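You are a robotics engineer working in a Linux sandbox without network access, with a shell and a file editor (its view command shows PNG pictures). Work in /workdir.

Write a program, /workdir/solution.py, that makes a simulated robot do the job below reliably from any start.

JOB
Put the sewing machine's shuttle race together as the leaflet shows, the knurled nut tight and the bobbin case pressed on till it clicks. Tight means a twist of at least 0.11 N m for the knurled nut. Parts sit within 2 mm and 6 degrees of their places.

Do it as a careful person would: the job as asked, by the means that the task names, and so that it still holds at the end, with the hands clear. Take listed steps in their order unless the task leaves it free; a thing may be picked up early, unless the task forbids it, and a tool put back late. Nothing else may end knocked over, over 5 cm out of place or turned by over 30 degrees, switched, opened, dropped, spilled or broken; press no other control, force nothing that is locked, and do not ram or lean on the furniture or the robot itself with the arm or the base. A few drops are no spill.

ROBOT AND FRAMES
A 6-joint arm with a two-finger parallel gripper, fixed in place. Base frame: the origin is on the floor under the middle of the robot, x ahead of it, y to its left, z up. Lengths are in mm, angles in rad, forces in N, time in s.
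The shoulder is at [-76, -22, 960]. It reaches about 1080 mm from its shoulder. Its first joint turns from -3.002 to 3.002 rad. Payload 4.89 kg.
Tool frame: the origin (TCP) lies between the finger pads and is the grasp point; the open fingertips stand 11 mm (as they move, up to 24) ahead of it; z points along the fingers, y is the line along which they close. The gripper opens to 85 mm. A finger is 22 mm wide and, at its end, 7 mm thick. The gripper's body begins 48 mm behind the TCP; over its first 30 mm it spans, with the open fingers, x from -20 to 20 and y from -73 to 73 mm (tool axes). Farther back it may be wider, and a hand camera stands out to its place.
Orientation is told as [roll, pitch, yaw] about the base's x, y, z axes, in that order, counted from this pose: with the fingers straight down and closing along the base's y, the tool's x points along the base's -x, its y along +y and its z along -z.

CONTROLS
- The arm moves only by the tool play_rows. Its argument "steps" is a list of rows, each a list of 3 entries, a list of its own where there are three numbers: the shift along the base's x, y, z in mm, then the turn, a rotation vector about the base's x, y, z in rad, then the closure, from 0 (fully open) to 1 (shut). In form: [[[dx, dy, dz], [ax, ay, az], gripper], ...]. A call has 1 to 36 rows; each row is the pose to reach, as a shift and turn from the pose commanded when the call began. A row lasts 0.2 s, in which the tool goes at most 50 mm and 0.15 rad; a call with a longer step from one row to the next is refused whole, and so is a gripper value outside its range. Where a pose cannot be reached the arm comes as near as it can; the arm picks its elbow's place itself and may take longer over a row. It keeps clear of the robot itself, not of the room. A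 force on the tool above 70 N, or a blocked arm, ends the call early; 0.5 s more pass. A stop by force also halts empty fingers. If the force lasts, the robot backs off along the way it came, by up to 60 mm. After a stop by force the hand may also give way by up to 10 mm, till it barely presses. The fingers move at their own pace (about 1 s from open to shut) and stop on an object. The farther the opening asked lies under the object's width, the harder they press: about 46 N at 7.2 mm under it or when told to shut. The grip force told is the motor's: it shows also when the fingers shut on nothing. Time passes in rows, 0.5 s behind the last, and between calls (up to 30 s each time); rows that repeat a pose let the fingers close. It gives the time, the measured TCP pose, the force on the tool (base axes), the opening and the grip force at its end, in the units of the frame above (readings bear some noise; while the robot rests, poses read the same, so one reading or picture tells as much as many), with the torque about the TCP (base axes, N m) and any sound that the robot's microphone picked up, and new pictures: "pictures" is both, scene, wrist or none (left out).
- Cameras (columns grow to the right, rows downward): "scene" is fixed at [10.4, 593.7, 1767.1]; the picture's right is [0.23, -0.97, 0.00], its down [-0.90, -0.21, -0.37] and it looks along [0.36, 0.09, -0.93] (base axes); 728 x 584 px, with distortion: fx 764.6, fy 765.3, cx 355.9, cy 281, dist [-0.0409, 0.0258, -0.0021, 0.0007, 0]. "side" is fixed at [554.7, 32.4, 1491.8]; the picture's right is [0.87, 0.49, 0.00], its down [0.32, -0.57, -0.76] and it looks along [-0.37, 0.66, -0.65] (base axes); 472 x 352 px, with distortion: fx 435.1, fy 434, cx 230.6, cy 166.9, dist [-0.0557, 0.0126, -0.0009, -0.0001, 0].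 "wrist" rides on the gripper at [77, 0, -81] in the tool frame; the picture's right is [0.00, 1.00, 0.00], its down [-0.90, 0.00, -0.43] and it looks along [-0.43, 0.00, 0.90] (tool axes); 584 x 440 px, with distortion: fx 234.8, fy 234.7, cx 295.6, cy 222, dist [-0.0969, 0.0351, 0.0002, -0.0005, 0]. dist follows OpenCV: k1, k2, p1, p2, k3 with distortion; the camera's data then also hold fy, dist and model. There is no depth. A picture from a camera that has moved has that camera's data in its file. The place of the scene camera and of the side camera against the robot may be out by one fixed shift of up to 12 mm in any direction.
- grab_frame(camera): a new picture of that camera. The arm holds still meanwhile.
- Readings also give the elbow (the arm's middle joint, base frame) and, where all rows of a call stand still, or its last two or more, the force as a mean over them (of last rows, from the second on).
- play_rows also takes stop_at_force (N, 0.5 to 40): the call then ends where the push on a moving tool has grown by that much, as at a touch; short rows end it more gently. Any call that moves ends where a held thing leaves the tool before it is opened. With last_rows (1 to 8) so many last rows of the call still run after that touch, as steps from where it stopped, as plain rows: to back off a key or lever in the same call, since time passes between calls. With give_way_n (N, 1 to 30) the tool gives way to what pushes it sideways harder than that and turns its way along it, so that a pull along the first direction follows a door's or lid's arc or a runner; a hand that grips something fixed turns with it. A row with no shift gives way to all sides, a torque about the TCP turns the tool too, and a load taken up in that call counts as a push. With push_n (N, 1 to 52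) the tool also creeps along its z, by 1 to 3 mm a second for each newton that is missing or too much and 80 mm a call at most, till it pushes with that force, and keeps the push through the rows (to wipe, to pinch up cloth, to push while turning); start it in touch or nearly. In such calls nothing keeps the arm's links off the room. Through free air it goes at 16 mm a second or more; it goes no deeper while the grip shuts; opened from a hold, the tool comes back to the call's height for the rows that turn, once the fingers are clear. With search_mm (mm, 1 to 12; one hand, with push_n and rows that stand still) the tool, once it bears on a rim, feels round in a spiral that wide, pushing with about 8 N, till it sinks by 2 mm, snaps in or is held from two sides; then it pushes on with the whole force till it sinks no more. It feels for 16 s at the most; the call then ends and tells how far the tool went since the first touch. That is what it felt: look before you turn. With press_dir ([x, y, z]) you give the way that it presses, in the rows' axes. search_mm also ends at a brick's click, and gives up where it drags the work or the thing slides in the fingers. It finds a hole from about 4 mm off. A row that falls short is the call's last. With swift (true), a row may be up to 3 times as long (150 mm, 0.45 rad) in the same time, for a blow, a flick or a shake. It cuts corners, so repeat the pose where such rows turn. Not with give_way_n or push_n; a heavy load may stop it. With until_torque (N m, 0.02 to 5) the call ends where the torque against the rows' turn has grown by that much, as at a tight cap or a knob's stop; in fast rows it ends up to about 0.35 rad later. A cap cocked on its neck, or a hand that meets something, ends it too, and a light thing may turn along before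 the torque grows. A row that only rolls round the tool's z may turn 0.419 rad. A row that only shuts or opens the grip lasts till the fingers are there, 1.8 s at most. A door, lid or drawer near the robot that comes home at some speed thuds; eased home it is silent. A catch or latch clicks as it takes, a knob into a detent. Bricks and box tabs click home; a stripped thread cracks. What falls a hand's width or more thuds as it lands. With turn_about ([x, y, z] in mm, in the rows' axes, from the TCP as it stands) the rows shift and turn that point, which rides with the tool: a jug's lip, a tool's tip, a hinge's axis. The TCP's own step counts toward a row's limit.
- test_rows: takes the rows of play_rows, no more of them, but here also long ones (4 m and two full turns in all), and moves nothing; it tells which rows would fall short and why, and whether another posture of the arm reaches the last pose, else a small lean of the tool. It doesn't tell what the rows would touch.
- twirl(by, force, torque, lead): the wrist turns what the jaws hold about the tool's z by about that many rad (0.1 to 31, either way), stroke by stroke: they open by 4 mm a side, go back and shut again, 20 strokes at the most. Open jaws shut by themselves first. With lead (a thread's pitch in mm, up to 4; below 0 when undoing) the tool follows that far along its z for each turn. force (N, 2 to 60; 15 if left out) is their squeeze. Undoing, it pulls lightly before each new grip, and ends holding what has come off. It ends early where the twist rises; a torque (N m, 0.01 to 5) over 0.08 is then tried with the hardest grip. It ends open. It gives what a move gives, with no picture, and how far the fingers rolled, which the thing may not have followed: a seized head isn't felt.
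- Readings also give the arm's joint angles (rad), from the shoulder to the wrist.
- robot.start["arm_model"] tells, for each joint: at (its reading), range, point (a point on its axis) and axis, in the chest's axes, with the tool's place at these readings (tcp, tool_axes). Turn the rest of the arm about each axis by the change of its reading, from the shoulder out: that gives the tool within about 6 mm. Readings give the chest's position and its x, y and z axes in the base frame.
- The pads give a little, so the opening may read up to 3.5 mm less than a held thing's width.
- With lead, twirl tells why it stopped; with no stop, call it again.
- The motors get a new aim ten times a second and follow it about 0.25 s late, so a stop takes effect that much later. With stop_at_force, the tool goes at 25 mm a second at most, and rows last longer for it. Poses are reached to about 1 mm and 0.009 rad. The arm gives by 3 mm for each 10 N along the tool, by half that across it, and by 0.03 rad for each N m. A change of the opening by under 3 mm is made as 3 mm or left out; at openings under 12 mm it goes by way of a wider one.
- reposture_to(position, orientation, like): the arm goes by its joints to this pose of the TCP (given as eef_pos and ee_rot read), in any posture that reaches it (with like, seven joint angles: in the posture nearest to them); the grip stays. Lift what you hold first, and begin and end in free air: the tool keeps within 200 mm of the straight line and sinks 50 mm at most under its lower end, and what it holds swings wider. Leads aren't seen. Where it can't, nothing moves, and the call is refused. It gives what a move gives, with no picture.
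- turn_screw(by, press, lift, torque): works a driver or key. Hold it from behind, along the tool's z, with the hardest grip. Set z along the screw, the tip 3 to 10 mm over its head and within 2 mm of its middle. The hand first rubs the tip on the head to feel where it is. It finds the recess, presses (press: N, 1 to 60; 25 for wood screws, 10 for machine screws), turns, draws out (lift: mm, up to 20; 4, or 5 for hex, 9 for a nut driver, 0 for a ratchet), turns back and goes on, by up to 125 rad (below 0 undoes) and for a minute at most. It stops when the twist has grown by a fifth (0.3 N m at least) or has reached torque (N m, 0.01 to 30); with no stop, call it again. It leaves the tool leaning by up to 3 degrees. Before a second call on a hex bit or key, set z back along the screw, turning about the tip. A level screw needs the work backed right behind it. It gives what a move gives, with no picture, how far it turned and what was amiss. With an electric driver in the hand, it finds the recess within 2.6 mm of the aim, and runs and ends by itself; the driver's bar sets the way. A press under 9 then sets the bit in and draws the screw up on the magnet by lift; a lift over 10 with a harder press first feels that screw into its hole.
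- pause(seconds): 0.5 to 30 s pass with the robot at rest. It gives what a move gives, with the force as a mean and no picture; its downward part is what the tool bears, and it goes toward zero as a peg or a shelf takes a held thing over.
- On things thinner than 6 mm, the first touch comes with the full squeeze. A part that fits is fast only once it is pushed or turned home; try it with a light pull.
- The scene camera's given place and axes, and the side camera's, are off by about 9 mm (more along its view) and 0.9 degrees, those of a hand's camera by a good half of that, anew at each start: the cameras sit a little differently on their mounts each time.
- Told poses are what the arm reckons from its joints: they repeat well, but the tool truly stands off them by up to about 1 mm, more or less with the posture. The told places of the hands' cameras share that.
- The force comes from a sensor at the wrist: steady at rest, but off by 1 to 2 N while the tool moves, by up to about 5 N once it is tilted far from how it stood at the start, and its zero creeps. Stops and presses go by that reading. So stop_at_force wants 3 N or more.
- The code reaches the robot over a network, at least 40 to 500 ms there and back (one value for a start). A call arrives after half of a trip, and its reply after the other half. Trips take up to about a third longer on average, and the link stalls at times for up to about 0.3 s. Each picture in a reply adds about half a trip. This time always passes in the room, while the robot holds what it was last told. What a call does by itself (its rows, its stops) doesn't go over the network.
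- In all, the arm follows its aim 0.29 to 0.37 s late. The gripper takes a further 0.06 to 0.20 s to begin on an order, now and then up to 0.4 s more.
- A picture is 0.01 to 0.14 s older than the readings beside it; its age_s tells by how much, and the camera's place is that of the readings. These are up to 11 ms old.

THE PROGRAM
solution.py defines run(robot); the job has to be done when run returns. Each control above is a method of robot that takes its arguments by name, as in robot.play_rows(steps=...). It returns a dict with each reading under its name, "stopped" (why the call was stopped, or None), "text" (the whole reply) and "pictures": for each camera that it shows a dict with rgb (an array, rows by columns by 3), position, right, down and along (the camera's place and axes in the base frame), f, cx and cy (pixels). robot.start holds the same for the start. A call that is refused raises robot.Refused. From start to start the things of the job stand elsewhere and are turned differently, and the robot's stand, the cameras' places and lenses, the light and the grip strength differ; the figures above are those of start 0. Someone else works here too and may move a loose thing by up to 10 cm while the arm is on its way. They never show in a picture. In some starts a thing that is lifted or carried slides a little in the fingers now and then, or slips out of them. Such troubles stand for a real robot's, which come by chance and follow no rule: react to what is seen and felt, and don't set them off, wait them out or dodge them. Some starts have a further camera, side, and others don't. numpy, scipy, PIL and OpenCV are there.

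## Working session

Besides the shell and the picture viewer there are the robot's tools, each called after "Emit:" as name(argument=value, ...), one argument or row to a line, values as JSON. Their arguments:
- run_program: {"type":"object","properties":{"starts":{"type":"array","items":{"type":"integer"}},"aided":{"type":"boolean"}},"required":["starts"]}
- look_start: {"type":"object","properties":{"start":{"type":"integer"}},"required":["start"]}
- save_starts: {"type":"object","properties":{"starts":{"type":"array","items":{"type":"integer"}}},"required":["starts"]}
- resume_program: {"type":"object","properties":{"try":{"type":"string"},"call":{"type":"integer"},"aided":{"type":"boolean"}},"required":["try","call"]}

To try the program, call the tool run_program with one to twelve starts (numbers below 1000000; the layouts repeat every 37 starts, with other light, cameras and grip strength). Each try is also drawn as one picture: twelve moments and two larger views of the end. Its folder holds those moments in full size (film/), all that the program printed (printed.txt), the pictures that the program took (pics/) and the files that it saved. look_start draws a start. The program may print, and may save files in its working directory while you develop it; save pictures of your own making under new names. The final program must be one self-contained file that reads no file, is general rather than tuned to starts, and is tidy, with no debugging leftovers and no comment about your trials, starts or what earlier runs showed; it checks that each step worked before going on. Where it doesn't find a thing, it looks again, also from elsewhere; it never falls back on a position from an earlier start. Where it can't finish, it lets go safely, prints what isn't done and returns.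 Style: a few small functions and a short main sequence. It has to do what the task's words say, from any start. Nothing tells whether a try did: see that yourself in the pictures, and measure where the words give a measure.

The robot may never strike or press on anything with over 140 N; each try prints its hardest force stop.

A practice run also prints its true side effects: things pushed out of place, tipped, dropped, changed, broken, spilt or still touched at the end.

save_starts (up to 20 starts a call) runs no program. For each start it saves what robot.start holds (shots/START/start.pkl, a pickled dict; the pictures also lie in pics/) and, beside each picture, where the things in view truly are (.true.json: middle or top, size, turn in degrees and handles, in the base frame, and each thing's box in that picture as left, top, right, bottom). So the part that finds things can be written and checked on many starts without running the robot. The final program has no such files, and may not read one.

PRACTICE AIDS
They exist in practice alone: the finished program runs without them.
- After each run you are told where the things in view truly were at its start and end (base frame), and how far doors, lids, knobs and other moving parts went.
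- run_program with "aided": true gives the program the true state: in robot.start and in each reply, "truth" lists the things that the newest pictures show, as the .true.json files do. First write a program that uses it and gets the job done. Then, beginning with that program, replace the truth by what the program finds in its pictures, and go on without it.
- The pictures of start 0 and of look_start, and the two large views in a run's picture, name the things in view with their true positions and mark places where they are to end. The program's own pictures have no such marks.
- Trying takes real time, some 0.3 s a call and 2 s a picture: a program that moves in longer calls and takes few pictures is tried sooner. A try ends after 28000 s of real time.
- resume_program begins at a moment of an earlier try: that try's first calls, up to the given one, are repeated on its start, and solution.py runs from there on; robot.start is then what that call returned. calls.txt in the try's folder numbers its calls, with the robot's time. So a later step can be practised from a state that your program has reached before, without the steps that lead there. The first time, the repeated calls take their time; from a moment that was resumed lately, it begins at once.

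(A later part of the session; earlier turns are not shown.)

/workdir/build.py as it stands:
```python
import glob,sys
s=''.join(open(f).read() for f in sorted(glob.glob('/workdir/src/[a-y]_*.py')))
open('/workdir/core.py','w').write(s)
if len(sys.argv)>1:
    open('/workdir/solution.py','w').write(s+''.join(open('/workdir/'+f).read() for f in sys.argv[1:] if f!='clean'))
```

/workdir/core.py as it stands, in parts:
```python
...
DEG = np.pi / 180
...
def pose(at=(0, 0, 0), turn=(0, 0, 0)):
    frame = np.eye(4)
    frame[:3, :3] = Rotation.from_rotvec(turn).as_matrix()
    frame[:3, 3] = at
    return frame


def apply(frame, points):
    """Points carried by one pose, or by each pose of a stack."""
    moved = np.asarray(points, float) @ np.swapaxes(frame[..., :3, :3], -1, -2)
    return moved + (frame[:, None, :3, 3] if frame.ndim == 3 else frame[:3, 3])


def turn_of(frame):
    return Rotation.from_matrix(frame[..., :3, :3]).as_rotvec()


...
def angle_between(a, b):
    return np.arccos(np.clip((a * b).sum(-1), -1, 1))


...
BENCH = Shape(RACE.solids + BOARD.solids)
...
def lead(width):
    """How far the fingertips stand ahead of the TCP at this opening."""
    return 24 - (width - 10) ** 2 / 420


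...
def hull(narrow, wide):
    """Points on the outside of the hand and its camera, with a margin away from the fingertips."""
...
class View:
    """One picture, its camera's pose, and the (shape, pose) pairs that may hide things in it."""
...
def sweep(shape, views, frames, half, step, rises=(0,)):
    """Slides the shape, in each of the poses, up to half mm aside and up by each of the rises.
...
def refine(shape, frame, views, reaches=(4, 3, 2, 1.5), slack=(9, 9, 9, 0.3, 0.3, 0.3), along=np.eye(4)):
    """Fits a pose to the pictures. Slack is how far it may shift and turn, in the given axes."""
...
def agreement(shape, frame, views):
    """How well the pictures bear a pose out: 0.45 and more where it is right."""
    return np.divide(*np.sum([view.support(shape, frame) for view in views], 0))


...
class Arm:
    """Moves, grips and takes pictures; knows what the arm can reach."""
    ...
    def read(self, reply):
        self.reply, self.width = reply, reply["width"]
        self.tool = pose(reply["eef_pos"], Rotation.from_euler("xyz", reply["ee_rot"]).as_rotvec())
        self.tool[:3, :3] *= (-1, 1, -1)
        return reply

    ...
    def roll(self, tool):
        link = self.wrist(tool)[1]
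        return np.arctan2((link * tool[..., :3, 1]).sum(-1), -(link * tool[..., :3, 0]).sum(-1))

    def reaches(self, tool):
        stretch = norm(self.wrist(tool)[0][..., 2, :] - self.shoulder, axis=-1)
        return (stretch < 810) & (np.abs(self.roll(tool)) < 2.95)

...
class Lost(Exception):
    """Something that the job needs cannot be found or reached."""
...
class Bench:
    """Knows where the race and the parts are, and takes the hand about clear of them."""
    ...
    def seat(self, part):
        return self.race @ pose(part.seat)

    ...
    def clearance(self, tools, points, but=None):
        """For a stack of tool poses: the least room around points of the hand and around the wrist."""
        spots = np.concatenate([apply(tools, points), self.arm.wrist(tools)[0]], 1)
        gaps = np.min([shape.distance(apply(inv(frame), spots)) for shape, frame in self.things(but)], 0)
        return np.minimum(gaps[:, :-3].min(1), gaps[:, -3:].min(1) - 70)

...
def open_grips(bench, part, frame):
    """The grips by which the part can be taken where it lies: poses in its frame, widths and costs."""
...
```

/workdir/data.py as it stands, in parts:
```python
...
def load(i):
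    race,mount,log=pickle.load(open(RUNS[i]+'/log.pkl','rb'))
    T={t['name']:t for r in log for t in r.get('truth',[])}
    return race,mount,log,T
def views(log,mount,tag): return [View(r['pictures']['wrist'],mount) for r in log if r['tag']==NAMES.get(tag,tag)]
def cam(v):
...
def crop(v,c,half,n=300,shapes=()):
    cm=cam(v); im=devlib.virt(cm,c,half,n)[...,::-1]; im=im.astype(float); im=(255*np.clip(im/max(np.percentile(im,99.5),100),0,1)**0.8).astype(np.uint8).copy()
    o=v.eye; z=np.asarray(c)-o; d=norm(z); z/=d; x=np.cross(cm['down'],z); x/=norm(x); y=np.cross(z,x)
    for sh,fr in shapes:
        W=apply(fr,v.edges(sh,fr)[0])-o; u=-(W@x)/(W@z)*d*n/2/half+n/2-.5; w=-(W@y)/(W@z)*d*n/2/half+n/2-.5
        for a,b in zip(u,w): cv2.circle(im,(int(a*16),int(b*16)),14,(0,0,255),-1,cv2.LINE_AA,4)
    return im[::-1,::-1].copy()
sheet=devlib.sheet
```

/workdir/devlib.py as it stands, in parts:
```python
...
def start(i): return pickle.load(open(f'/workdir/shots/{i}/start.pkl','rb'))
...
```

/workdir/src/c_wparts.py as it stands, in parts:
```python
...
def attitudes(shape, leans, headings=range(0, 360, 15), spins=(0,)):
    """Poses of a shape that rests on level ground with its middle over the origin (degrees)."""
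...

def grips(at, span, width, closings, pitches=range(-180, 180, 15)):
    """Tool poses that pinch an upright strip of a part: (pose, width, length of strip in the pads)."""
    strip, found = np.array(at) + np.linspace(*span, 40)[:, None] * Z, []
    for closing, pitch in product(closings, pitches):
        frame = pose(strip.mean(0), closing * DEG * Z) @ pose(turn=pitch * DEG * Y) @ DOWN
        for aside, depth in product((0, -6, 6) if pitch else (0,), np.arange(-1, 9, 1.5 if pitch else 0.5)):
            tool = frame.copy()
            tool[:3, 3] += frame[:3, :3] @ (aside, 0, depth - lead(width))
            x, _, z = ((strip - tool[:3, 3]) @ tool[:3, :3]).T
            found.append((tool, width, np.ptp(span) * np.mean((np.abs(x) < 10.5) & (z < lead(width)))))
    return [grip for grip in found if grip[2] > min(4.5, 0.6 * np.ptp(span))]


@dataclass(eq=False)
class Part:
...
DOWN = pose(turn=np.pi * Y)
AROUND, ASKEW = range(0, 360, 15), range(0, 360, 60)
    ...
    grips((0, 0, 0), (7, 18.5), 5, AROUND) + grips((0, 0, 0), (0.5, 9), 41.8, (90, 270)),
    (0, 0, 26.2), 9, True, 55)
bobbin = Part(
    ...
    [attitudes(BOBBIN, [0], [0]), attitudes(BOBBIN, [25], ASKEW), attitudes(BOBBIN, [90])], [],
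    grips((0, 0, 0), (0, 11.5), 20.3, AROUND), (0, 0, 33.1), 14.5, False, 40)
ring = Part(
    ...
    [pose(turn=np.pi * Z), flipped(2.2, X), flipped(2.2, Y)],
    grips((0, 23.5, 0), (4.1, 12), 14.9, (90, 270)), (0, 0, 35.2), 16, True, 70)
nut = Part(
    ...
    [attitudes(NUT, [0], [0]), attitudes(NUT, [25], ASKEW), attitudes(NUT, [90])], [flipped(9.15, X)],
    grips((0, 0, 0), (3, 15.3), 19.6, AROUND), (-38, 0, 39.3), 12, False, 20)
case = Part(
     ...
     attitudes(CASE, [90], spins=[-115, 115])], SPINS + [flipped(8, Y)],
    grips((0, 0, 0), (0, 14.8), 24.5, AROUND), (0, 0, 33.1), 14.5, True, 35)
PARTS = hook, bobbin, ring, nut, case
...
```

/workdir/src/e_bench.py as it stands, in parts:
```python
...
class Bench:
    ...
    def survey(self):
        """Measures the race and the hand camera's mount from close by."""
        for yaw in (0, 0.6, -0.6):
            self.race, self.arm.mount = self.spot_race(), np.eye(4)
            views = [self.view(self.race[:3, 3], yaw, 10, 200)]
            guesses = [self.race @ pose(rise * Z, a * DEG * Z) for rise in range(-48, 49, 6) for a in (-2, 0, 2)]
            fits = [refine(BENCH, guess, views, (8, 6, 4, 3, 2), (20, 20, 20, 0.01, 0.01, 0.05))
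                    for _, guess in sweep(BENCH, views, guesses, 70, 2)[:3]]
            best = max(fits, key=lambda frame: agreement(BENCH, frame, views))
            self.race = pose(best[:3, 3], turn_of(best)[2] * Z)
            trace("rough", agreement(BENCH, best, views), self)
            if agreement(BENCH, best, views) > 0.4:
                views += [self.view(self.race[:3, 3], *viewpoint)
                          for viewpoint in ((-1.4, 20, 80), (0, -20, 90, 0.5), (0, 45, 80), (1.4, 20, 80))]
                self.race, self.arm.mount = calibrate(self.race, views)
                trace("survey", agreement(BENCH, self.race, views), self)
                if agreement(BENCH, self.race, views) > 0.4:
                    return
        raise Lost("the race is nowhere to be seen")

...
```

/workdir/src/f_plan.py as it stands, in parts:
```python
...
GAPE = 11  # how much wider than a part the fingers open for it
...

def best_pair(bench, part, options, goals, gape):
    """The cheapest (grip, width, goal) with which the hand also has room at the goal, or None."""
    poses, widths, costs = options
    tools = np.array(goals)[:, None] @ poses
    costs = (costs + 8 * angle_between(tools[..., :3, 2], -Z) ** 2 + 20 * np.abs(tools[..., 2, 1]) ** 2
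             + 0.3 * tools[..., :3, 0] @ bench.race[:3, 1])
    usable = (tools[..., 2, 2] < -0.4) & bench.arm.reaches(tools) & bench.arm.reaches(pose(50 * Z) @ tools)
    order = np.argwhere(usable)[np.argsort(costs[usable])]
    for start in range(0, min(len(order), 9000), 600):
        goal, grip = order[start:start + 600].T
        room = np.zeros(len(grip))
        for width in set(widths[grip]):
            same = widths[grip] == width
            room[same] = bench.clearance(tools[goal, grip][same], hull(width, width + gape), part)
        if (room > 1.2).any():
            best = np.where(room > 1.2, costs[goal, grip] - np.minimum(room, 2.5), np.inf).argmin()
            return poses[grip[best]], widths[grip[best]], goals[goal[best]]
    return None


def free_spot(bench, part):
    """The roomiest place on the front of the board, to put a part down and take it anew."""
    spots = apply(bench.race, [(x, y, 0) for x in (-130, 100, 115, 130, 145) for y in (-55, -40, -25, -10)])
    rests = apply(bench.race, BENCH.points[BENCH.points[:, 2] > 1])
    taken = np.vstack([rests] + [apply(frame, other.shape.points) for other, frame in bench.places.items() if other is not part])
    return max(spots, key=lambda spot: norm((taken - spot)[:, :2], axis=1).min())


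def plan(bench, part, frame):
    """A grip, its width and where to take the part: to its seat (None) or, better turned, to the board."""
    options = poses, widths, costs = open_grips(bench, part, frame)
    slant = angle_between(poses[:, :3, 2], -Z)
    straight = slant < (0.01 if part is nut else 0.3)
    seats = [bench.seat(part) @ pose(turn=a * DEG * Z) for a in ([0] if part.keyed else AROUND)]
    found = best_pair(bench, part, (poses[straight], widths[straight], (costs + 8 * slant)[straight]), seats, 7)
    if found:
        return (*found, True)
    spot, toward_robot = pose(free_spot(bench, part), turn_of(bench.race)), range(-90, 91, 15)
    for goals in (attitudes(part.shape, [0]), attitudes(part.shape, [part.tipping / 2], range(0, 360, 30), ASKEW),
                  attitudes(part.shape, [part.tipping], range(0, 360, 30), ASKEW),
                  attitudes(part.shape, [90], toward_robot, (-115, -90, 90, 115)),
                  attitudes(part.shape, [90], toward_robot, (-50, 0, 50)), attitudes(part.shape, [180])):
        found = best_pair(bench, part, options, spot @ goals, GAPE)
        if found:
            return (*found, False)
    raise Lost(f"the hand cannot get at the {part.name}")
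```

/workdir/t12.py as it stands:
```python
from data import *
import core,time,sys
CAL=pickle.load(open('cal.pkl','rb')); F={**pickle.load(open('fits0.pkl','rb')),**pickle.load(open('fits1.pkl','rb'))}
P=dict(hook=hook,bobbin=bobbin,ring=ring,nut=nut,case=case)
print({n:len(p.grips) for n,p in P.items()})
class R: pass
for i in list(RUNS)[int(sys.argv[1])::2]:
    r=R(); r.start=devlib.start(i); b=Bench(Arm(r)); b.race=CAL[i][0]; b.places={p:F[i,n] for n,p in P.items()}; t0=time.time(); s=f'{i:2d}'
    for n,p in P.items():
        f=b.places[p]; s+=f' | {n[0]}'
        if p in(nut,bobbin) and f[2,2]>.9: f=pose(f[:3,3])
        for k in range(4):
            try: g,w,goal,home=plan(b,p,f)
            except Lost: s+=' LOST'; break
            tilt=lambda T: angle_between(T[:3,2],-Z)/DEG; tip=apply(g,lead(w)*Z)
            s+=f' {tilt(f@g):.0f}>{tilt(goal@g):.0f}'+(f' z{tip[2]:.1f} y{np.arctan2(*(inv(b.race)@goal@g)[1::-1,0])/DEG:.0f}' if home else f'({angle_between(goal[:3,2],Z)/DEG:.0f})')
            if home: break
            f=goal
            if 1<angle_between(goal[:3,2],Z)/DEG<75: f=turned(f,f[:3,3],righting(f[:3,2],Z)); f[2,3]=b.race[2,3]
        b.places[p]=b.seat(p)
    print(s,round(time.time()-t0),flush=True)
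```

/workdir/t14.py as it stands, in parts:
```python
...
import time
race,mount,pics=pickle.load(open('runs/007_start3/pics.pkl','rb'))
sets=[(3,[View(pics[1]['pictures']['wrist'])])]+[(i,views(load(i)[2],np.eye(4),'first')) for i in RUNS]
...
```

```bash
cd /workdir && python3 - <<'EOF'
s=open('src/e_bench.py').read()
old=s[s.index("            fits = [refine(BENCH, guess"):s.index("            self.race = pose(best")]
new='''            best = sweep(BENCH, views, guesses, 70, 2)[0][1]
            best = refine(BENCH, best, views, (8, 6, 4, 3, 2), (20, 20, 20, 0.01, 0.01, 0.05))
'''
s=s.replace(old,new).replace("if agreement(BENCH, best, views) > 0.4:","if agreement(BENCH, best, views) > 0.3:").replace("if agreement(BENCH, self.race, views) > 0.4:","if agreement(BENCH, self.race, views) > 0.35:")
open('src/e_bench.py','w').write(s)
EOF
python3 build.py dev.py
```

```text
(no output)
```

Emit:
run_program(
  starts=[3],
  aided=true,
)

```text
start 3: the program ran to its end; ended at 603 s after 198 calls; force stops 0; side effects: none; picture: runs/008_start3/film.png
truly, at the start (base frame, mm): shuttle hook middle [484.0, 586.0, 777.0], turned -57.0 degrees; orange bobbin middle [378.0, 760.0, 781.0], turned -45.0 degrees; race ring middle [402.0, 685.0, 773.0], turned -48.0 degrees; knurled nut middle [621.0, 539.0, 766.0], turned -129.0 degrees; bobbin case middle [257.0, 855.0, 767.0], turned 149.0 degrees
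truly, at the end (base frame, mm): shuttle hook middle [487.0, 727.0, 803.0], turned -44.0 degrees; orange bobbin middle [485.0, 724.0, 806.0], turned -47.0 degrees; race ring middle [484.0, 724.0, 809.0], turned -45.0 degrees; knurled nut middle [458.0, 751.0, 816.0], turned -128.0 degrees; bobbin case middle [537.0, 578.0, 776.0], turned 119.0 degrees; shuttle race block middle [484.0, 724.0, 792.0], turned -45.0 degrees; shuttle race work board middle [477.0, 718.0, 768.0], turned -45.0 degrees; left table drawer middle [397.0, 821.0, 666.0], slid to 0.0 (shut 0.0, open 240.0); shuttle race leaflet middle [594.0, 962.0, 891.0], turned -45.0 degrees; phone pouch middle [874.0, 816.0, 765.0], its own corners [[737.0, 729.0, 759.0], [804.0, 663.0, 759.0], [1000.0, 850.0, 761.0], [921.0, 955.0, 764.0]], 100% lying open
truly, parts that move: left table drawer slides from 0 (shut) to 240 (open) mm: 0 at the start, 0 to 0 on the way, 0 at the end; table leaf turns from 0 (shut) to 119 (open) degrees: -0 at the start, -0 to -0 on the way, -0 at the end; stitch length lever turns from 30 (shut) to -28 (open) degrees: 22 at the start, 22 to 22 on the way, 22 at the end; needle bar slides from -3 (shut) to 29 (open) mm: 29 at the start, 29 to 29 on the way, 29 at the end; presser foot slides from 0 (shut) to 10 (open) mm: 1 at the start, 1 to 1 on the way, 1 at the end; thread take-up lever slides from -35 (shut) to 12 (open) mm: -35 at the start, -35 to -35 on the way, -35 at the end; thread tension dial turns from -120 (shut) to 120 (open) degrees: 0 at the start, 0 to 0 on the way, 0 at the end
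calls 198 pics 72 clock 602.8 cpu 74
```

```bash
cd /workdir; cat $(ls -d runs/* | tail -1)/log.txt
```

```text
[3 p2 t7] rough 0.60 race [482.  725.4 761. ] -45.12 mount (0.00 0.00 0.00 | 0.0 0.0 0.0)
[12 p6 t30] survey 0.56 race [484.2 725.2 766.4] -44.85 mount (-1.29 1.14 -4.49 | -0.4 -0.0 -0.3)
[32 p15 t94] inspect shuttle hook @(96.7 -102.6 0.7 | yaw -11.3 tilt 0.0) 0.66  TRUE mid(98.0 -98.8 10.6) yaw -12 tilt 0
[35 p16 t107] before pick shuttle hook @(96.6 -102.5 0.7 | yaw -11.3 tilt 0.2) 0.64 (-0.08 0.10 -0.03 | 0.1 0.1 -0.0)  TRUE mid(98.0 -98.8 10.6) yaw -12 tilt 0
   <36> play_rows {'stop_at_force': 6} -> [  97.1 -102.9   34.9] F[0.4, 0.2, 0.0] M[-0.01, 0.06, 0.01] w16.3 g0.1 stopped=None :: joints allow a turn about the tool's z of: [2.793, -3.142]
[39 p17 t112] in hand shuttle hook @(96.1 -102.2 12.2 | yaw -11.5 tilt 1.4) 0.56 (-0.22 -0.38 0.22 | -1.1 -0.5 0.3)  TRUE mid(97.3 -99.5 22.6) yaw -12 tilt 0
[43 p18 t118] in hand shuttle hook @(0.4 0.6 41.6 | yaw -1.8 tilt 0.4) 0.50 (-0.03 -0.05 -0.03 | 0.0 0.4 1.8)  TRUE mid(0.7 4.6 52.6) yaw -1 tilt 1
[43 p18 t118] race (0.05 -0.14 0.06 | 0.0 0.0 -0.1) 0.61
   <46> play_rows {'stop_at_force': 5} -> [ 0.4 -0.4 60.7] F[0.3, 0.5, 0.3] M[-0.02, 0.02, 0.01] w5.3 g41.4 stopped=stopped in row 3: the force on the tool changed by as much as was asked; the commanded pose now lies on the row's line, as far along as the tool got :: joints allow a turn about the tool's z of: [2.967, -2.967] / stopped in row 3: the force on the tool changed by as much as was asked; the commanded pose now lies on the row's line, as far along as the tool got
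[46 p19 t122] left 0.06
[57 p23 t143] inspect shuttle hook @(0.1 0.0 26.5 | yaw 1.6 tilt 0.0) 0.74  TRUE mid(0.0 3.9 36.6) yaw 1 tilt 0
[57 p23 t143] seated shuttle hook @(0.1 0.0 26.5 | yaw 1.6 tilt 0.0)  TRUE mid(0.0 3.9 36.6) yaw 1 tilt 0
[65 p26 t162] inspect bobbin @(-100.2 -50.0 8.8 | yaw 20.4 tilt 0.0) 0.61  TRUE mid(-99.8 -50.2 14.6) yaw -0 tilt 0
[68 p27 t172] before pick bobbin @(-100.2 -49.8 8.8 | yaw 20.4 tilt 0.2) 0.80 (0.08 0.22 0.04 | 0.2 -0.1 0.0)  TRUE mid(-99.8 -50.2 14.6) yaw -0 tilt 0
   <69> play_rows {'stop_at_force': 6} -> [-99.6 -50.2  36.6] F[0.2, 0.2, -0.4] M[0.0, 0.02, 0.02] w30.7 g0.1 stopped=None :: joints allow a turn about the tool's z of: [2.793, -3.142]
[72 p28 t178] in hand bobbin @(-100.4 -49.6 20.8 | yaw 19.1 tilt 1.5) 0.78 (0.65 -0.01 0.09 | -0.1 -1.3 1.3)  TRUE mid(-99.8 -50.2 26.6) yaw -0 tilt 0
[76 p29 t183] in hand bobbin @(-0.6 0.4 53.8 | yaw 11.2 tilt 3.0) 0.70 (0.75 0.15 0.17 | 0.7 -2.9 3.5)  TRUE mid(0.0 -0.3 59.6) yaw -4 tilt 1
[76 p29 t183] race (0.14 -0.06 0.07 | 0.0 0.0 -0.1) 0.57
   <79> play_rows {'stop_at_force': 5} -> [ 1.3  1.3 62.1] F[0.2, 0.1, 0.3] M[-0.02, 0.01, 0.01] w20.4 g43.9 stopped=stopped in row 4: the force on the tool changed by as much as was asked; the commanded pose now lies on the row's line, as far along as the tool got :: joints allow a turn about the tool's z of: [2.967, -2.967] / stopped in row 4: the force on the tool changed by as much as was asked; the commanded pose now lies on the row's line, as far along as the tool got
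[79 p30 t188] left 0.96
[90 p34 t209] inspect bobbin @(0.4 0.0 33.7 | yaw 41.9 tilt 0.0) 0.55  TRUE mid(0.7 0.4 39.6) yaw -2 tilt 0
[90 p34 t209] seated bobbin @(0.4 0.0 33.7 | yaw 41.9 tilt 0.0)  TRUE mid(0.7 0.4 39.6) yaw -2 tilt 0
[99 p37 t228] inspect race ring @(-30.2 -86.0 0.7 | yaw -3.6 tilt 0.0) 0.59  TRUE mid(-29.9 -86.5 6.6) yaw -3 tilt 0
[102 p38 t241] before pick race ring @(-30.1 -86.1 0.7 | yaw -3.5 tilt 0.3) 0.61 (0.11 -0.10 0.01 | -0.0 -0.3 0.1)  TRUE mid(-29.9 -86.5 6.6) yaw -3 tilt 0
   <103> play_rows {'stop_at_force': 6} -> [-29.1 -62.7  30.1] F[0.2, -0.2, -0.1] M[0.04, 0.03, 0.01] w27.1 g0.0 stopped=None :: joints allow a turn about the tool's z of: [2.793, -3.142]
[106 p39 t247] in hand race ring @(-31.0 -85.9 12.6 | yaw -2.7 tilt 1.1) 0.56 (0.55 1.15 -0.22 | -0.0 -0.9 -0.8)  TRUE mid(-30.6 -85.8 18.6) yaw -3 tilt 0
[109 p40 t251] in hand race ring @(0.4 -0.0 57.1 | yaw -0.7 tilt 1.2) 0.47 (0.43 -0.10 0.21 | 0.0 -1.0 0.4)  TRUE mid(0.7 0.4 61.6) yaw -1 tilt 3
[109 p40 t251] race (0.02 -0.09 -0.12 | 0.0 0.0 0.0) 0.49
   <112> play_rows {'stop_at_force': 5} -> [ 0.6 24.7 66.2] F[-0.3, -0.3, 0.6] M[0.04, 0.0, 0.01] w14.9 g44.1 stopped=stopped in row 4: the force on the tool changed by as much as was asked; the commanded pose now lies on the row's line, as far along as the tool got :: joints allow a turn about the tool's z of: [2.967, -3.142] / stopped in row 4: the force on the tool changed by as much as was asked; the commanded pose now lies on the row's line, as far along as the tool got
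[112 p41 t255] left 1.66
   <114> play_rows {'push_n': 10, 'search_mm': 3} -> [ 1.5 23.5 66.2] F[1.1, 0.6, 0.1] M[0.05, 0.11, -0.01] w14.9 g44.1 stopped=stopped in row 5: it sank and bears again, or is held from two sides; the commanded pose is now the measured one :: mean force: [-0.12, -0.55, 6.98] / joints allow a turn about the tool's z of: [2.967, -3.142] / the tool went since the first touch: [-0.3, -1.4, 0.0] / stopped in row 5: it sank and bears again, or is held from two sides; the commanded pose is now the measured one
[114 p42 t260] left 1.66
[125 p46 t281] inspect race ring @(0.6 -0.6 36.6 | yaw 0.3 tilt 0.0) 0.50  TRUE mid(0.7 -1.0 42.6) yaw -0 tilt 0
[125 p46 t281] seated race ring @(0.6 -0.6 36.6 | yaw 0.3 tilt 0.0)  TRUE mid(0.7 -1.0 42.6) yaw -0 tilt 0
[133 p49 t303] inspect knurled nut @(227.6 -35.6 -8.6 | yaw 37.7 tilt 0.0) 0.42  TRUE mid(228.3 -35.5 -0.4) yaw -84 tilt 0
[137 p50 t313] before pick knurled nut @(227.7 -35.2 -8.7 | yaw 37.7 tilt 0.2) 0.61 (0.30 0.23 -0.04 | 0.0 0.2 0.0)  TRUE mid(228.3 -35.5 -0.4) yaw -84 tilt 0
   <138> play_rows {'stop_at_force': 6} -> [227.8 -35.7  19.6] F[0.0, 0.4, 0.2] M[-0.06, 0.01, 0.0] w30.7 g0.1 stopped=None :: joints allow a turn about the tool's z of: [3.142, -2.967]
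[141 p51 t319] in hand knurled nut @(226.7 -35.3 3.6 | yaw 39.2 tilt 1.7) 0.61 (-0.58 0.66 0.10 | -0.0 1.5 -1.5)  TRUE mid(226.9 -35.5 11.6) yaw -83 tilt 0
[144 p52 t324] in hand knurled nut @(-37.6 -0.4 57.1 | yaw 43.1 tilt 1.5) 0.57 (-0.42 -0.15 0.16 | -0.0 1.4 2.2)  TRUE mid(-37.5 -0.9 65.6) yaw -77 tilt 2
[144 p52 t324] race (0.18 0.33 0.23 | 0.0 0.0 0.0) 0.50
   <147> play_rows {'stop_at_force': 5} -> [-37.2  -0.9  74.6] F[0.0, 0.4, 0.7] M[-0.03, 0.01, -0.27] w18.7 g43.8 stopped=stopped in row 4: the force on the tool changed by as much as was asked; the commanded pose now lies on the row's line, as far along as the tool got :: joints allow a turn about the tool's z of: [2.793, -3.142] / stopped in row 4: the force on the tool changed by as much as was asked; the commanded pose now lies on the row's line, as far along as the tool got
[147 p53 t328] left 6.47
   <149> twirl {'by': 31, 'torque': 0.15, 'lead': 1} -> [-37.1   0.   72.5] F[-0.1, 0.5, 0.0] M[-0.07, -0.02, -0.01] w28.3 g0.1 stopped=None :: mean force: [0.18, 0.47, 0.12] / fingers rolled: 15.027 / strokes: 7
   <151> twirl {'by': 31, 'torque': 0.15, 'lead': 1} -> [-36.9  -1.1  70.7] F[0.6, 0.4, -0.1] M[-0.04, 0.1, 0.0] w28.3 g0.2 stopped=None :: mean force: [0.46, 0.45, -0.17] / fingers rolled: 15.708 / strokes: 6
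   <153> twirl {'by': 31, 'torque': 0.15, 'lead': 1} -> [-36.9  -1.2  69.1] F[0.1, 0.3, -0.1] M[-0.07, 0.02, -0.01] w28.3 g0.1 stopped=the twist at the wrist rose to the torque asked for :: mean force: [0.14, 0.34, 0.04] / fingers rolled: 7.4 / strokes: 5 / stopped: the twist at the wrist rose to the torque asked for
[164 p60 t517] inspect knurled nut @(-37.8 0.3 40.9 | yaw 55.7 tilt 0.0) 0.44  TRUE mid(-36.8 -0.2 49.6) yaw -83 tilt 0
[164 p60 t517] seated knurled nut @(-37.8 0.3 40.9 | yaw 55.7 tilt 0.0)  TRUE mid(-36.8 -0.2 49.6) yaw -83 tilt 0
[172 p63 t534] inspect bobbin case @(-255.2 -61.3 -9.1 | yaw -165.9 tilt 0.0) 0.67  TRUE mid(-252.6 -68.2 0.6) yaw -166 tilt 0
[176 p64 t548] before pick bobbin case @(-255.2 -61.1 -9.2 | yaw -166.0 tilt 0.3) 0.70 (-0.03 -0.29 -0.03 | -0.3 -0.1 -0.1)  TRUE mid(-252.6 -68.2 0.6) yaw -166 tilt 0
   <177> play_rows {'stop_at_force': 6} -> [-255.3  -61.2   19.2] F[0.4, 0.5, 0.2] M[-0.06, 0.06, 0.0] w35.5 g0.1 stopped=None :: joints allow a turn about the tool's z of: [3.142, -2.967]
[180 p65 t554] in hand bobbin case @(-256.2 -61.6 2.6 | yaw -165.2 tilt 0.9) 0.59 (0.35 0.78 0.15 | -0.0 -0.6 -0.8)  TRUE mid(-253.3 -68.9 11.6) yaw -166 tilt 0
[184 p66 t561] in hand bobbin case @(144.7 -51.9 20.7 | yaw 164.1 tilt 4.5) 0.51 (-1.01 0.30 -0.43 | 1.0 -4.2 0.9)  TRUE mid(142.7 -61.5 32.6) yaw 164 tilt 2
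[184 p66 t561] race (-0.44 0.10 -0.07 | 0.0 0.0 -0.2) 0.44
   <187> play_rows {'stop_at_force': 5} -> [145.4 -56.1  25.3] F[0.0, 0.3, 0.7] M[0.01, 0.06, 0.01] w23.5 g43.7 stopped=None :: joints allow a turn about the tool's z of: [3.142, -2.967]
[187 p67 t565] left -3.01
   <189> play_rows {'push_n': 30, 'search_mm': 3} -> [143.8 -58.7  25. ] F[1.2, -2.6, 7.9] M[-0.13, -0.06, -0.05] w23.5 g43.7 stopped=None :: mean force: [-0.04, -0.29, 7.81] / joints allow a turn about the tool's z of: [3.142, -2.967] / the tool went since the first touch: [-2.8, -0.4, -0.4]
[189 p68 t583] left -3.31
[198 p72 t603] inspect bobbin case @(142.7 -60.6 -0.6 | yaw 164.1 tilt 0.0) 0.64  TRUE mid(141.3 -67.1 9.6) yaw 164 tilt 0
[198 p72 t603] seated bobbin case @(142.7 -60.6 -0.6 | yaw 164.1 tilt 0.0)  TRUE mid(141.3 -67.1 9.6) yaw 164 tilt 0
```

```bash
cd /workdir && cat > show.py <<'EOF'
from data import *
import sys
# show.py run x,y,z half pic...   (pic numbers as in log.txt)
race,mount,pics=pickle.load(open(sys.argv[1]+'/pics.pkl','rb'))
c=apply(race,eval(sys.argv[2])); half=float(sys.argv[3]); ims=[]
for k in sys.argv[4:]:
    p=pics[int(k)-1]; v=View(p['pictures']['wrist'],mount)
    im=crop(v,c,half,400) if half else cv2.resize(v.lens['rgb'][...,::-1],(584,440))
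    cv2.putText(im,k,(5,20),0,0.7,(0,255,255),2); ims.append(im)
cv2.imwrite('v/a.png',sheet(ims,min(len(ims),4 if half else 3)))
EOF
python3 show.py runs/008_start3 0,0,40 52 18 20 22 29 33 40 42 45 53 58 59 60; grep -n twirl -B1 -A1 runs/008_start3/calls.txt
```

```text
148-148 328.5 s grab_frame
149:149 388.1 s twirl
150-150 388.5 s grab_frame
151:151 450.2 s twirl
152-152 450.6 s grab_frame
153:153 497.0 s twirl
154-154 497.3 s grab_frame
```

View /workdir/v/a.png

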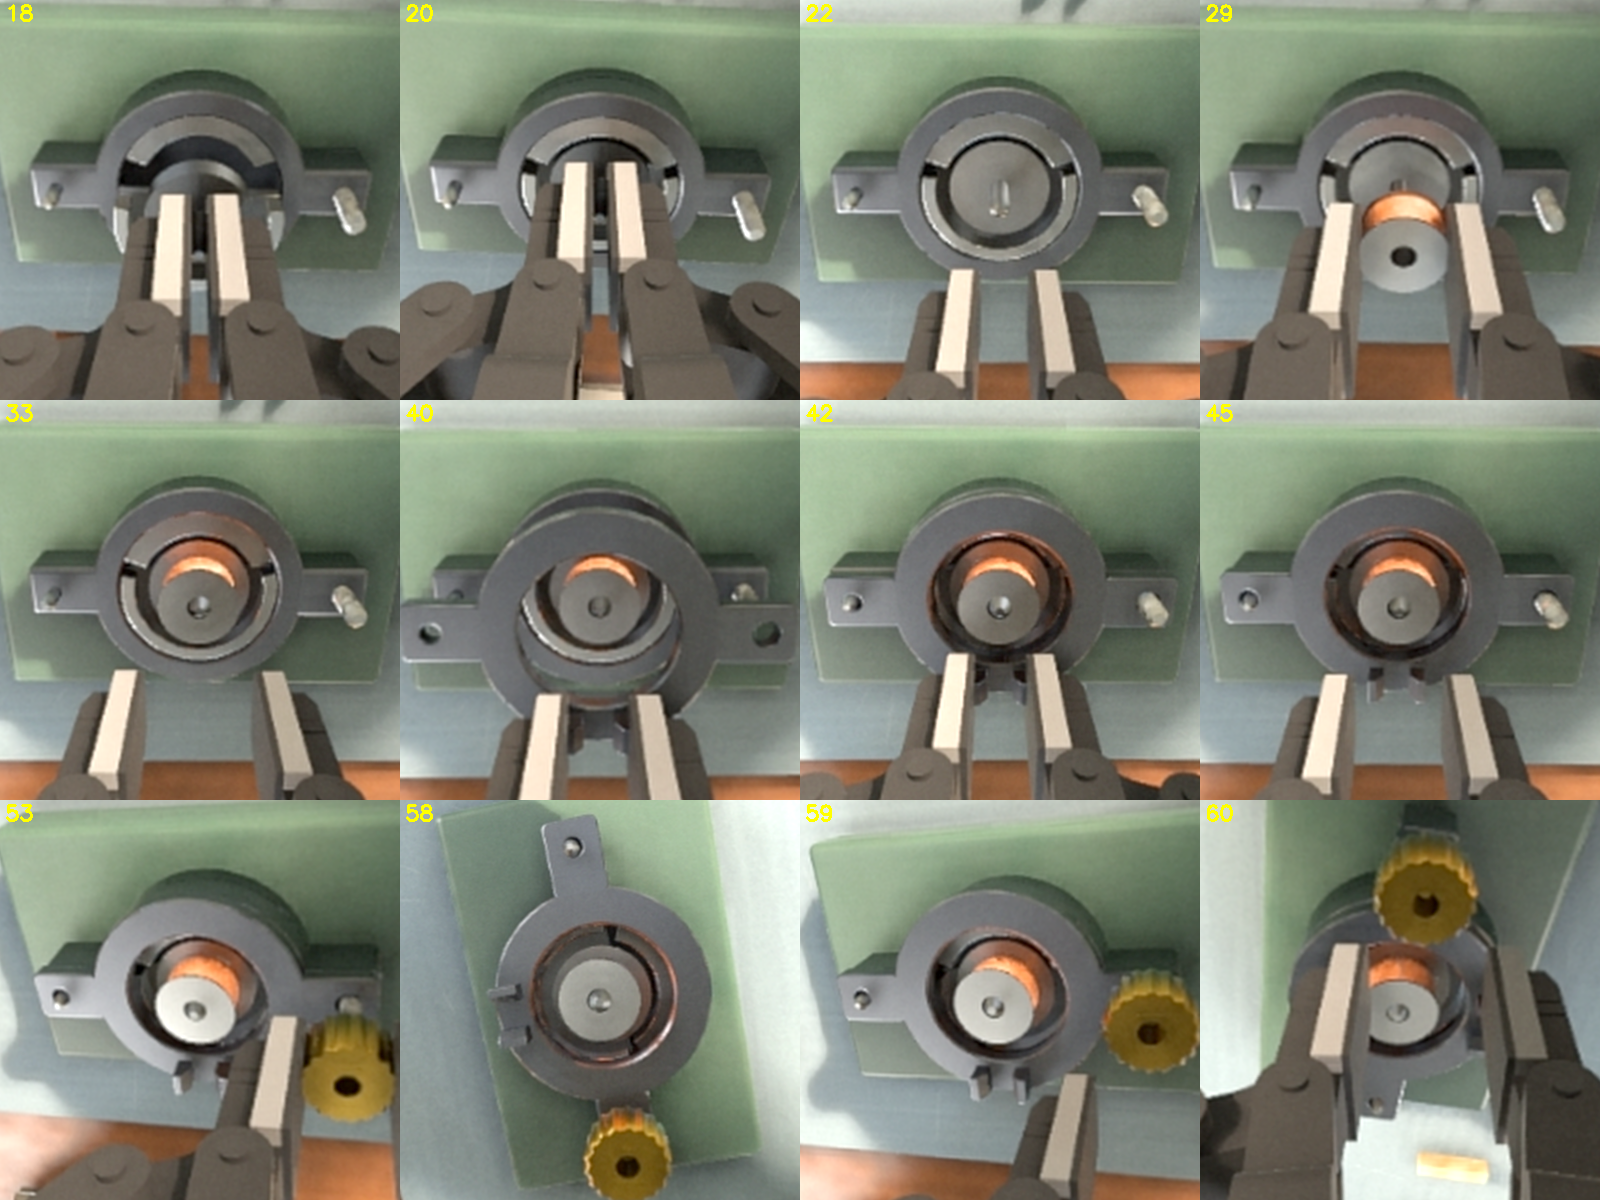

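```bash
cd /workdir && cat > t15.py <<'EOF'
from data import *
race,mount,pics=pickle.load(open('runs/008_start3/pics.pkl','rb'))
class R: pass
r=R(); r.start=devlib.start(3); b=Bench(Arm(r)); b.race=race; print(b.arm.shoulder)
b.places={hook:race@pose((0,0,26.5)),bobbin:race@pose((0,0,33.7)),ring:race@pose((.6,-.6,36.6)),nut:race@pose((-37.8,.3,40.9))}
f=race@pose((-255.2,-61.3,-9.1),-165.9*DEG*Z)
poses,w,c=open_grips(b,case,f); s=angle_between(poses[:,:3,2],-Z)<.01
for g in poses[s]:
    t=b.seat(case)@g
    if abs(apply(g,lead(24.5)*Z)[2]-7.9)<.3 or abs(apply(g,lead(24.5)*Z)[2]-9.9)<.3: print(round(np.arctan2(g[1,0],g[0,0])/DEG),apply(g,lead(24.5)*Z).round(1),'pick roll',b.arm.roll(f@g).round(2),'seat roll',b.arm.roll(t).round(2),b.arm.reaches(t),b.clearance(t[None],hull(24.5,31.5),case))
EOF
OMP_NUM_THREADS=1 python3 t15.py; python3 show.py runs/008_start3 0,0,40 0 18 29 40 52 66 63
```

```text
[ 60.1   0.  960. ]
-120 [-0.  -0.   7.9] pick roll -2.46 seat roll 0.62 True [0.3000001]
-105 [-0.  -0.   7.9] pick roll -2.72 seat roll 0.36 True [0.30000019]
-60 [ 0.  -0.   7.9] pick roll 2.77 seat roll -0.43 True [0.3000001]
60 [0.  0.  7.9] pick roll 0.68 seat roll -2.52 True [0.3000001]
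75 [0.  0.  7.9] pick roll 0.42 seat roll -2.79 True [0.30000019]
90 [0.  0.  7.9] pick roll 0.16 seat roll -3.05 False [0.30000019]
105 [-0.   0.   7.9] pick roll -0.11 seat roll 2.97 False [0.30000019]
120 [-0.   0.   7.9] pick roll -0.37 seat roll 2.71 True [0.3000001]
```

View /workdir/v/a.png

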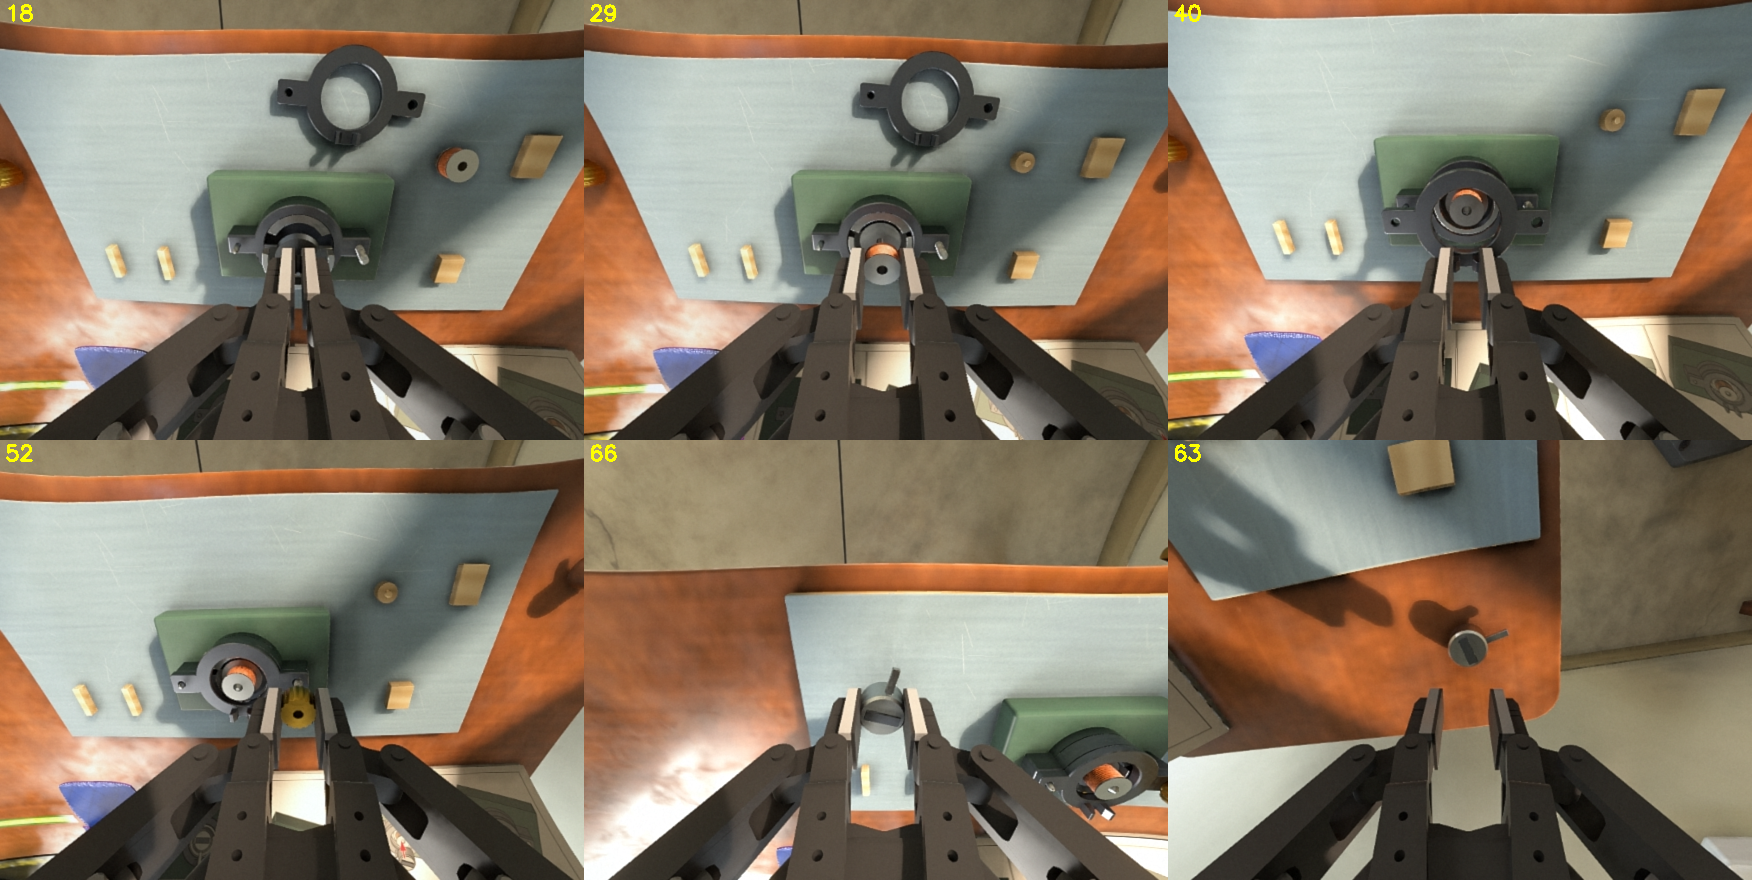

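```bash
cd /workdir && python3 - <<'EOF'
s=open('src/c_wparts.py').read()
old=s[s.index("def grips("):s.index("@dataclass")]
new='''def grips(at, span, width, closings):
    """Tool poses that pinch an upright strip of a part: (pose, width, length of strip in the pads)."""
    strip, found = np.array(at) + np.linspace(*span, 40)[:, None] * Z, []
    for closing, pitch in product(closings, range(-180, 180, 15)):
        frame = pose(strip.mean(0), closing * DEG * Z) @ pose(turn=pitch * DEG * Y) @ DOWN
        x, _, z = apply(inv(frame), strip).T
        for aside, depth in product((0, -5, 5, -8, 8) if pitch else (0,), np.arange(-3, 9, 1.5 if pitch else 0.5)):
            length = np.ptp(span) * np.mean((np.abs(x - aside) < 10.5) & (z < depth))
            if length > min(4.5, 0.55 * np.ptp(span)) and depth > 0.4 * np.sin(pitch * DEG) ** 2 * width ** 0.5 - 3.1:
                tool = frame.copy()
                tool[:3, 3] += frame[:3, :3] @ (aside, 0, depth - lead(width))
                found.append((tool, width, length - 0.15 * abs(aside)))
    return found


'''.replace(" and depth > 0.4 * np.sin(pitch * DEG) ** 2 * width ** 0.5 - 3.1","")
s=s.replace(old,new)
s=s.replace('''grips((0, 23.5, 0), (4.1, 12), 14.9, (90, 270)), (0, 0, 35.2), 16, True, 70)''','''grips((0, 23.5, 0), (4.1, 12), 14.9, (90, 270)) + grips((0, 0, 0), (0.3, 4.1), 56, AROUND)
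    + grips((-41, 0, 0), (0.3, 4.1), 14.2, (0, 180)) + grips((41, 0, 0), (0.3, 4.1), 14.2, (0, 180)),
    (0, 0, 36), 15, True, 70)''')
s=s.replace("(0, 0, 26.2), 9, True","(0, 0, 26.1), 9.5, True").replace("(-38, 0, 39.3), 12,","(-38, 0, 40.3), 11,").replace("(0, 0, 33.1), 14.5, False","(0, 0, 33.2), 14, False").replace("(0, 0, 33.1), 14.5, True","(0, 0, 33.2), 14, True")
open('src/c_wparts.py','w').write(s)

s=open('src/f_plan.py').read()
s=s.replace('''def best_pair(bench, part, options, goals, gape):
    """The cheapest (grip, width, goal) with which the hand also has room at the goal, or None."""
    poses, widths, costs = options
    tools = np.array(goals)[:, None] @ poses
    costs = (costs + 8 * angle_between(tools[..., :3, 2], -Z) ** 2 + 20 * np.abs(tools[..., 2, 1]) ** 2
             + 0.3 * tools[..., :3, 0] @ bench.race[:3, 1])
''','''def best_pair(bench, part, options, goals, wanted, gape):
    """The cheapest (grip, width, goal) with room for the hand at a goal turned much as wanted, or None."""
    poses, widths, costs = options
    tools = goals[:, None] @ poses
    costs = (costs + 8 * angle_between(tools[..., :3, 2], -Z) ** 2 + 20 * np.abs(tools[..., 2, 1]) ** 2
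             + 0.3 * tools[..., :3, 0] @ bench.race[:3, 1] + norm(turn_of(goals @ inv(wanted)), axis=1)[:, None])
''')
old=s[s.index("def plan("):]
new='''def plan(bench, part, frame):
    """A grip, its width, where to take the part, and whether that is its seat or a stop to turn it at."""
    options = poses, widths, costs = open_grips(bench, part, frame)
    slant, seat = angle_between(poses[:, :3, 2], -Z), bench.seat(part)
    straight = slant < (0.01 if part is nut else 0.3)
    if not part.keyed:
        seat = seat @ pose(turn=np.arctan2(*(inv(seat) @ frame)[1::-1, 0]) * Z)
    seats = np.array([seat @ pose(turn=a * DEG * Z) for a in ([0] if part.keyed else AROUND)])
    found = best_pair(bench, part, (poses[straight], widths[straight], (costs + 8 * slant)[straight]), seats, seat, 7)
    if found:
        return (*found, True)
    spot, headings, sideways = pose(free_spot(bench, part), turn_of(bench.race)), range(0, 360, 30), (-75, -60, 60, 75)
    for goals in (attitudes(part.shape, [0]), attitudes(part.shape, [part.tipping / 2], headings, ASKEW),
                  attitudes(part.shape, [part.tipping], headings, ASKEW),
                  attitudes(part.shape, [90], sideways, (-115, -90, 90, 115)),
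                  attitudes(part.shape, [90], range(-90, 91, 15), (-115, -90, -50, 0, 50, 90, 115)),
                  attitudes(part.shape, [180])):
        found = best_pair(bench, part, options, spot @ goals, seat, GAPE)
        if found:
            return (*found, False)
    raise Lost(f"the hand cannot get at the {part.name}")
'''
s=s.replace(old,new)
open('src/f_plan.py','w').write(s)
EOF
python3 build.py; time python3 -c "import core"; (OMP_NUM_THREADS=1 python3 t12.py 0 > o0.txt 2>&1 & OMP_NUM_THREADS=1 python3 t12.py 1 > o1.txt 2>&1; wait); cat o0.txt o1.txt
```

```text
{'hook': 17888, 'bobbin': 16704, 'ring': 17758, 'nut': 17712, 'case': 18144}
 0 | h 11>15 z11.1 y75 | b 0>0 z3.2 y-90 | r 10>0 z5.5 y-90 | n 0>0 z4.6 y-90 | c 2>0 z8.9 y-60 3
10 | h 0>0 z10.2 y-15 | b 0>0 z3.8 y-90 | r 8>0 z5.5 y-90 | n 8>0(90) 45>45(0) 0>0 z5.1 y-90 | c 0>0 z8.9 y-105 4
15 | h 17>0 z10.2 y-105 | b 0>0 z3.2 y-90 | r 17>17(35) 0>0 z5.5 y-90 | n 58>30(0) 0>0 z5.1 y-90 | c 1>0 z8.9 y120 3
18 | h 16>15 z11.9 y-75 | b 0>0 z3.2 y-90 | r 14>9(35) 0>0 z5.5 y-90 | n 0>0 z4.1 y-90 | c 1>0 z8.9 y-75 3
23 | h 26>45(0) 0>0 z10.2 y-90 | b 0>0 z3.2 y-90 | r 9>0 z5.5 y-90 | n 0>0 z5.1 y-90 | c 1>0 z8.9 y-60 3
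30 | h 19>0 z10.2 y-135 | b 0>0 z3.8 y-75 | r 10>0 z1.7 y180 | n 0>0 z5.1 y180 | c 0>0 z8.9 y-60 3
34 | h 1>0 z10.2 y-30 | b 0>0 z3.8 y-90 | r 9>0 z5.5 y-90 | n 0>0 z3.1 y-90 | c 46>45(90) 15>56(35) 0>0 z8.9 y-75 5
{'hook': 17888, 'bobbin': 16704, 'ring': 17758, 'nut': 17712, 'case': 18144}
 1 | h 1>0 z10.2 y-45 | b 0>0 z3.2 y-90 | r 7>0 z1.7 y15 | n 0>0 z3.6 y-90 | c 16>15(0) 0>0 z8.9 y-90 3
13 | h 0>0 z10.2 y-165 | b 0>0 z3.2 y-90 | r 10>0 z5.5 y-90 | n 0>0 z4.6 y-90 | c 26>0 z8.9 y60 3
17 | h 0>0 z10.2 y-60 | b 0>0 z3.8 y-90 | r 2>15 z7.9 y-90 | n 0>0 z3.6 y-90 | c 1>56(35) 0>0 z8.9 y-105 3
 2 | h 0>0 z10.2 y-120 | b 0>0 z3.2 y-90 | r 15>0 z5.5 y-90 | n 0>0 z3.1 y-90 | c 60>30(90) 15>56(35) 0>0 z8.9 y-90 4
24 | h 0>0 z10.2 y-135 | b 0>0 z3.2 y-90 | r 0>0 z5.5 y-90 | n 0>0 z5.1 y-90 | c 30>60(90) 15>56(35) 0>0 z8.9 y-90 4
31 | h 1>0 z10.2 y-105 | b 0>0 z3.2 y-90 | r 11>0 z5.5 y-90 | n 0>0 z3.1 y-90 | c 23>57(18) 0>0 z8.9 y-75 4
real	0m2.888s
user	0m2.903s
sys	0m0.100s
```

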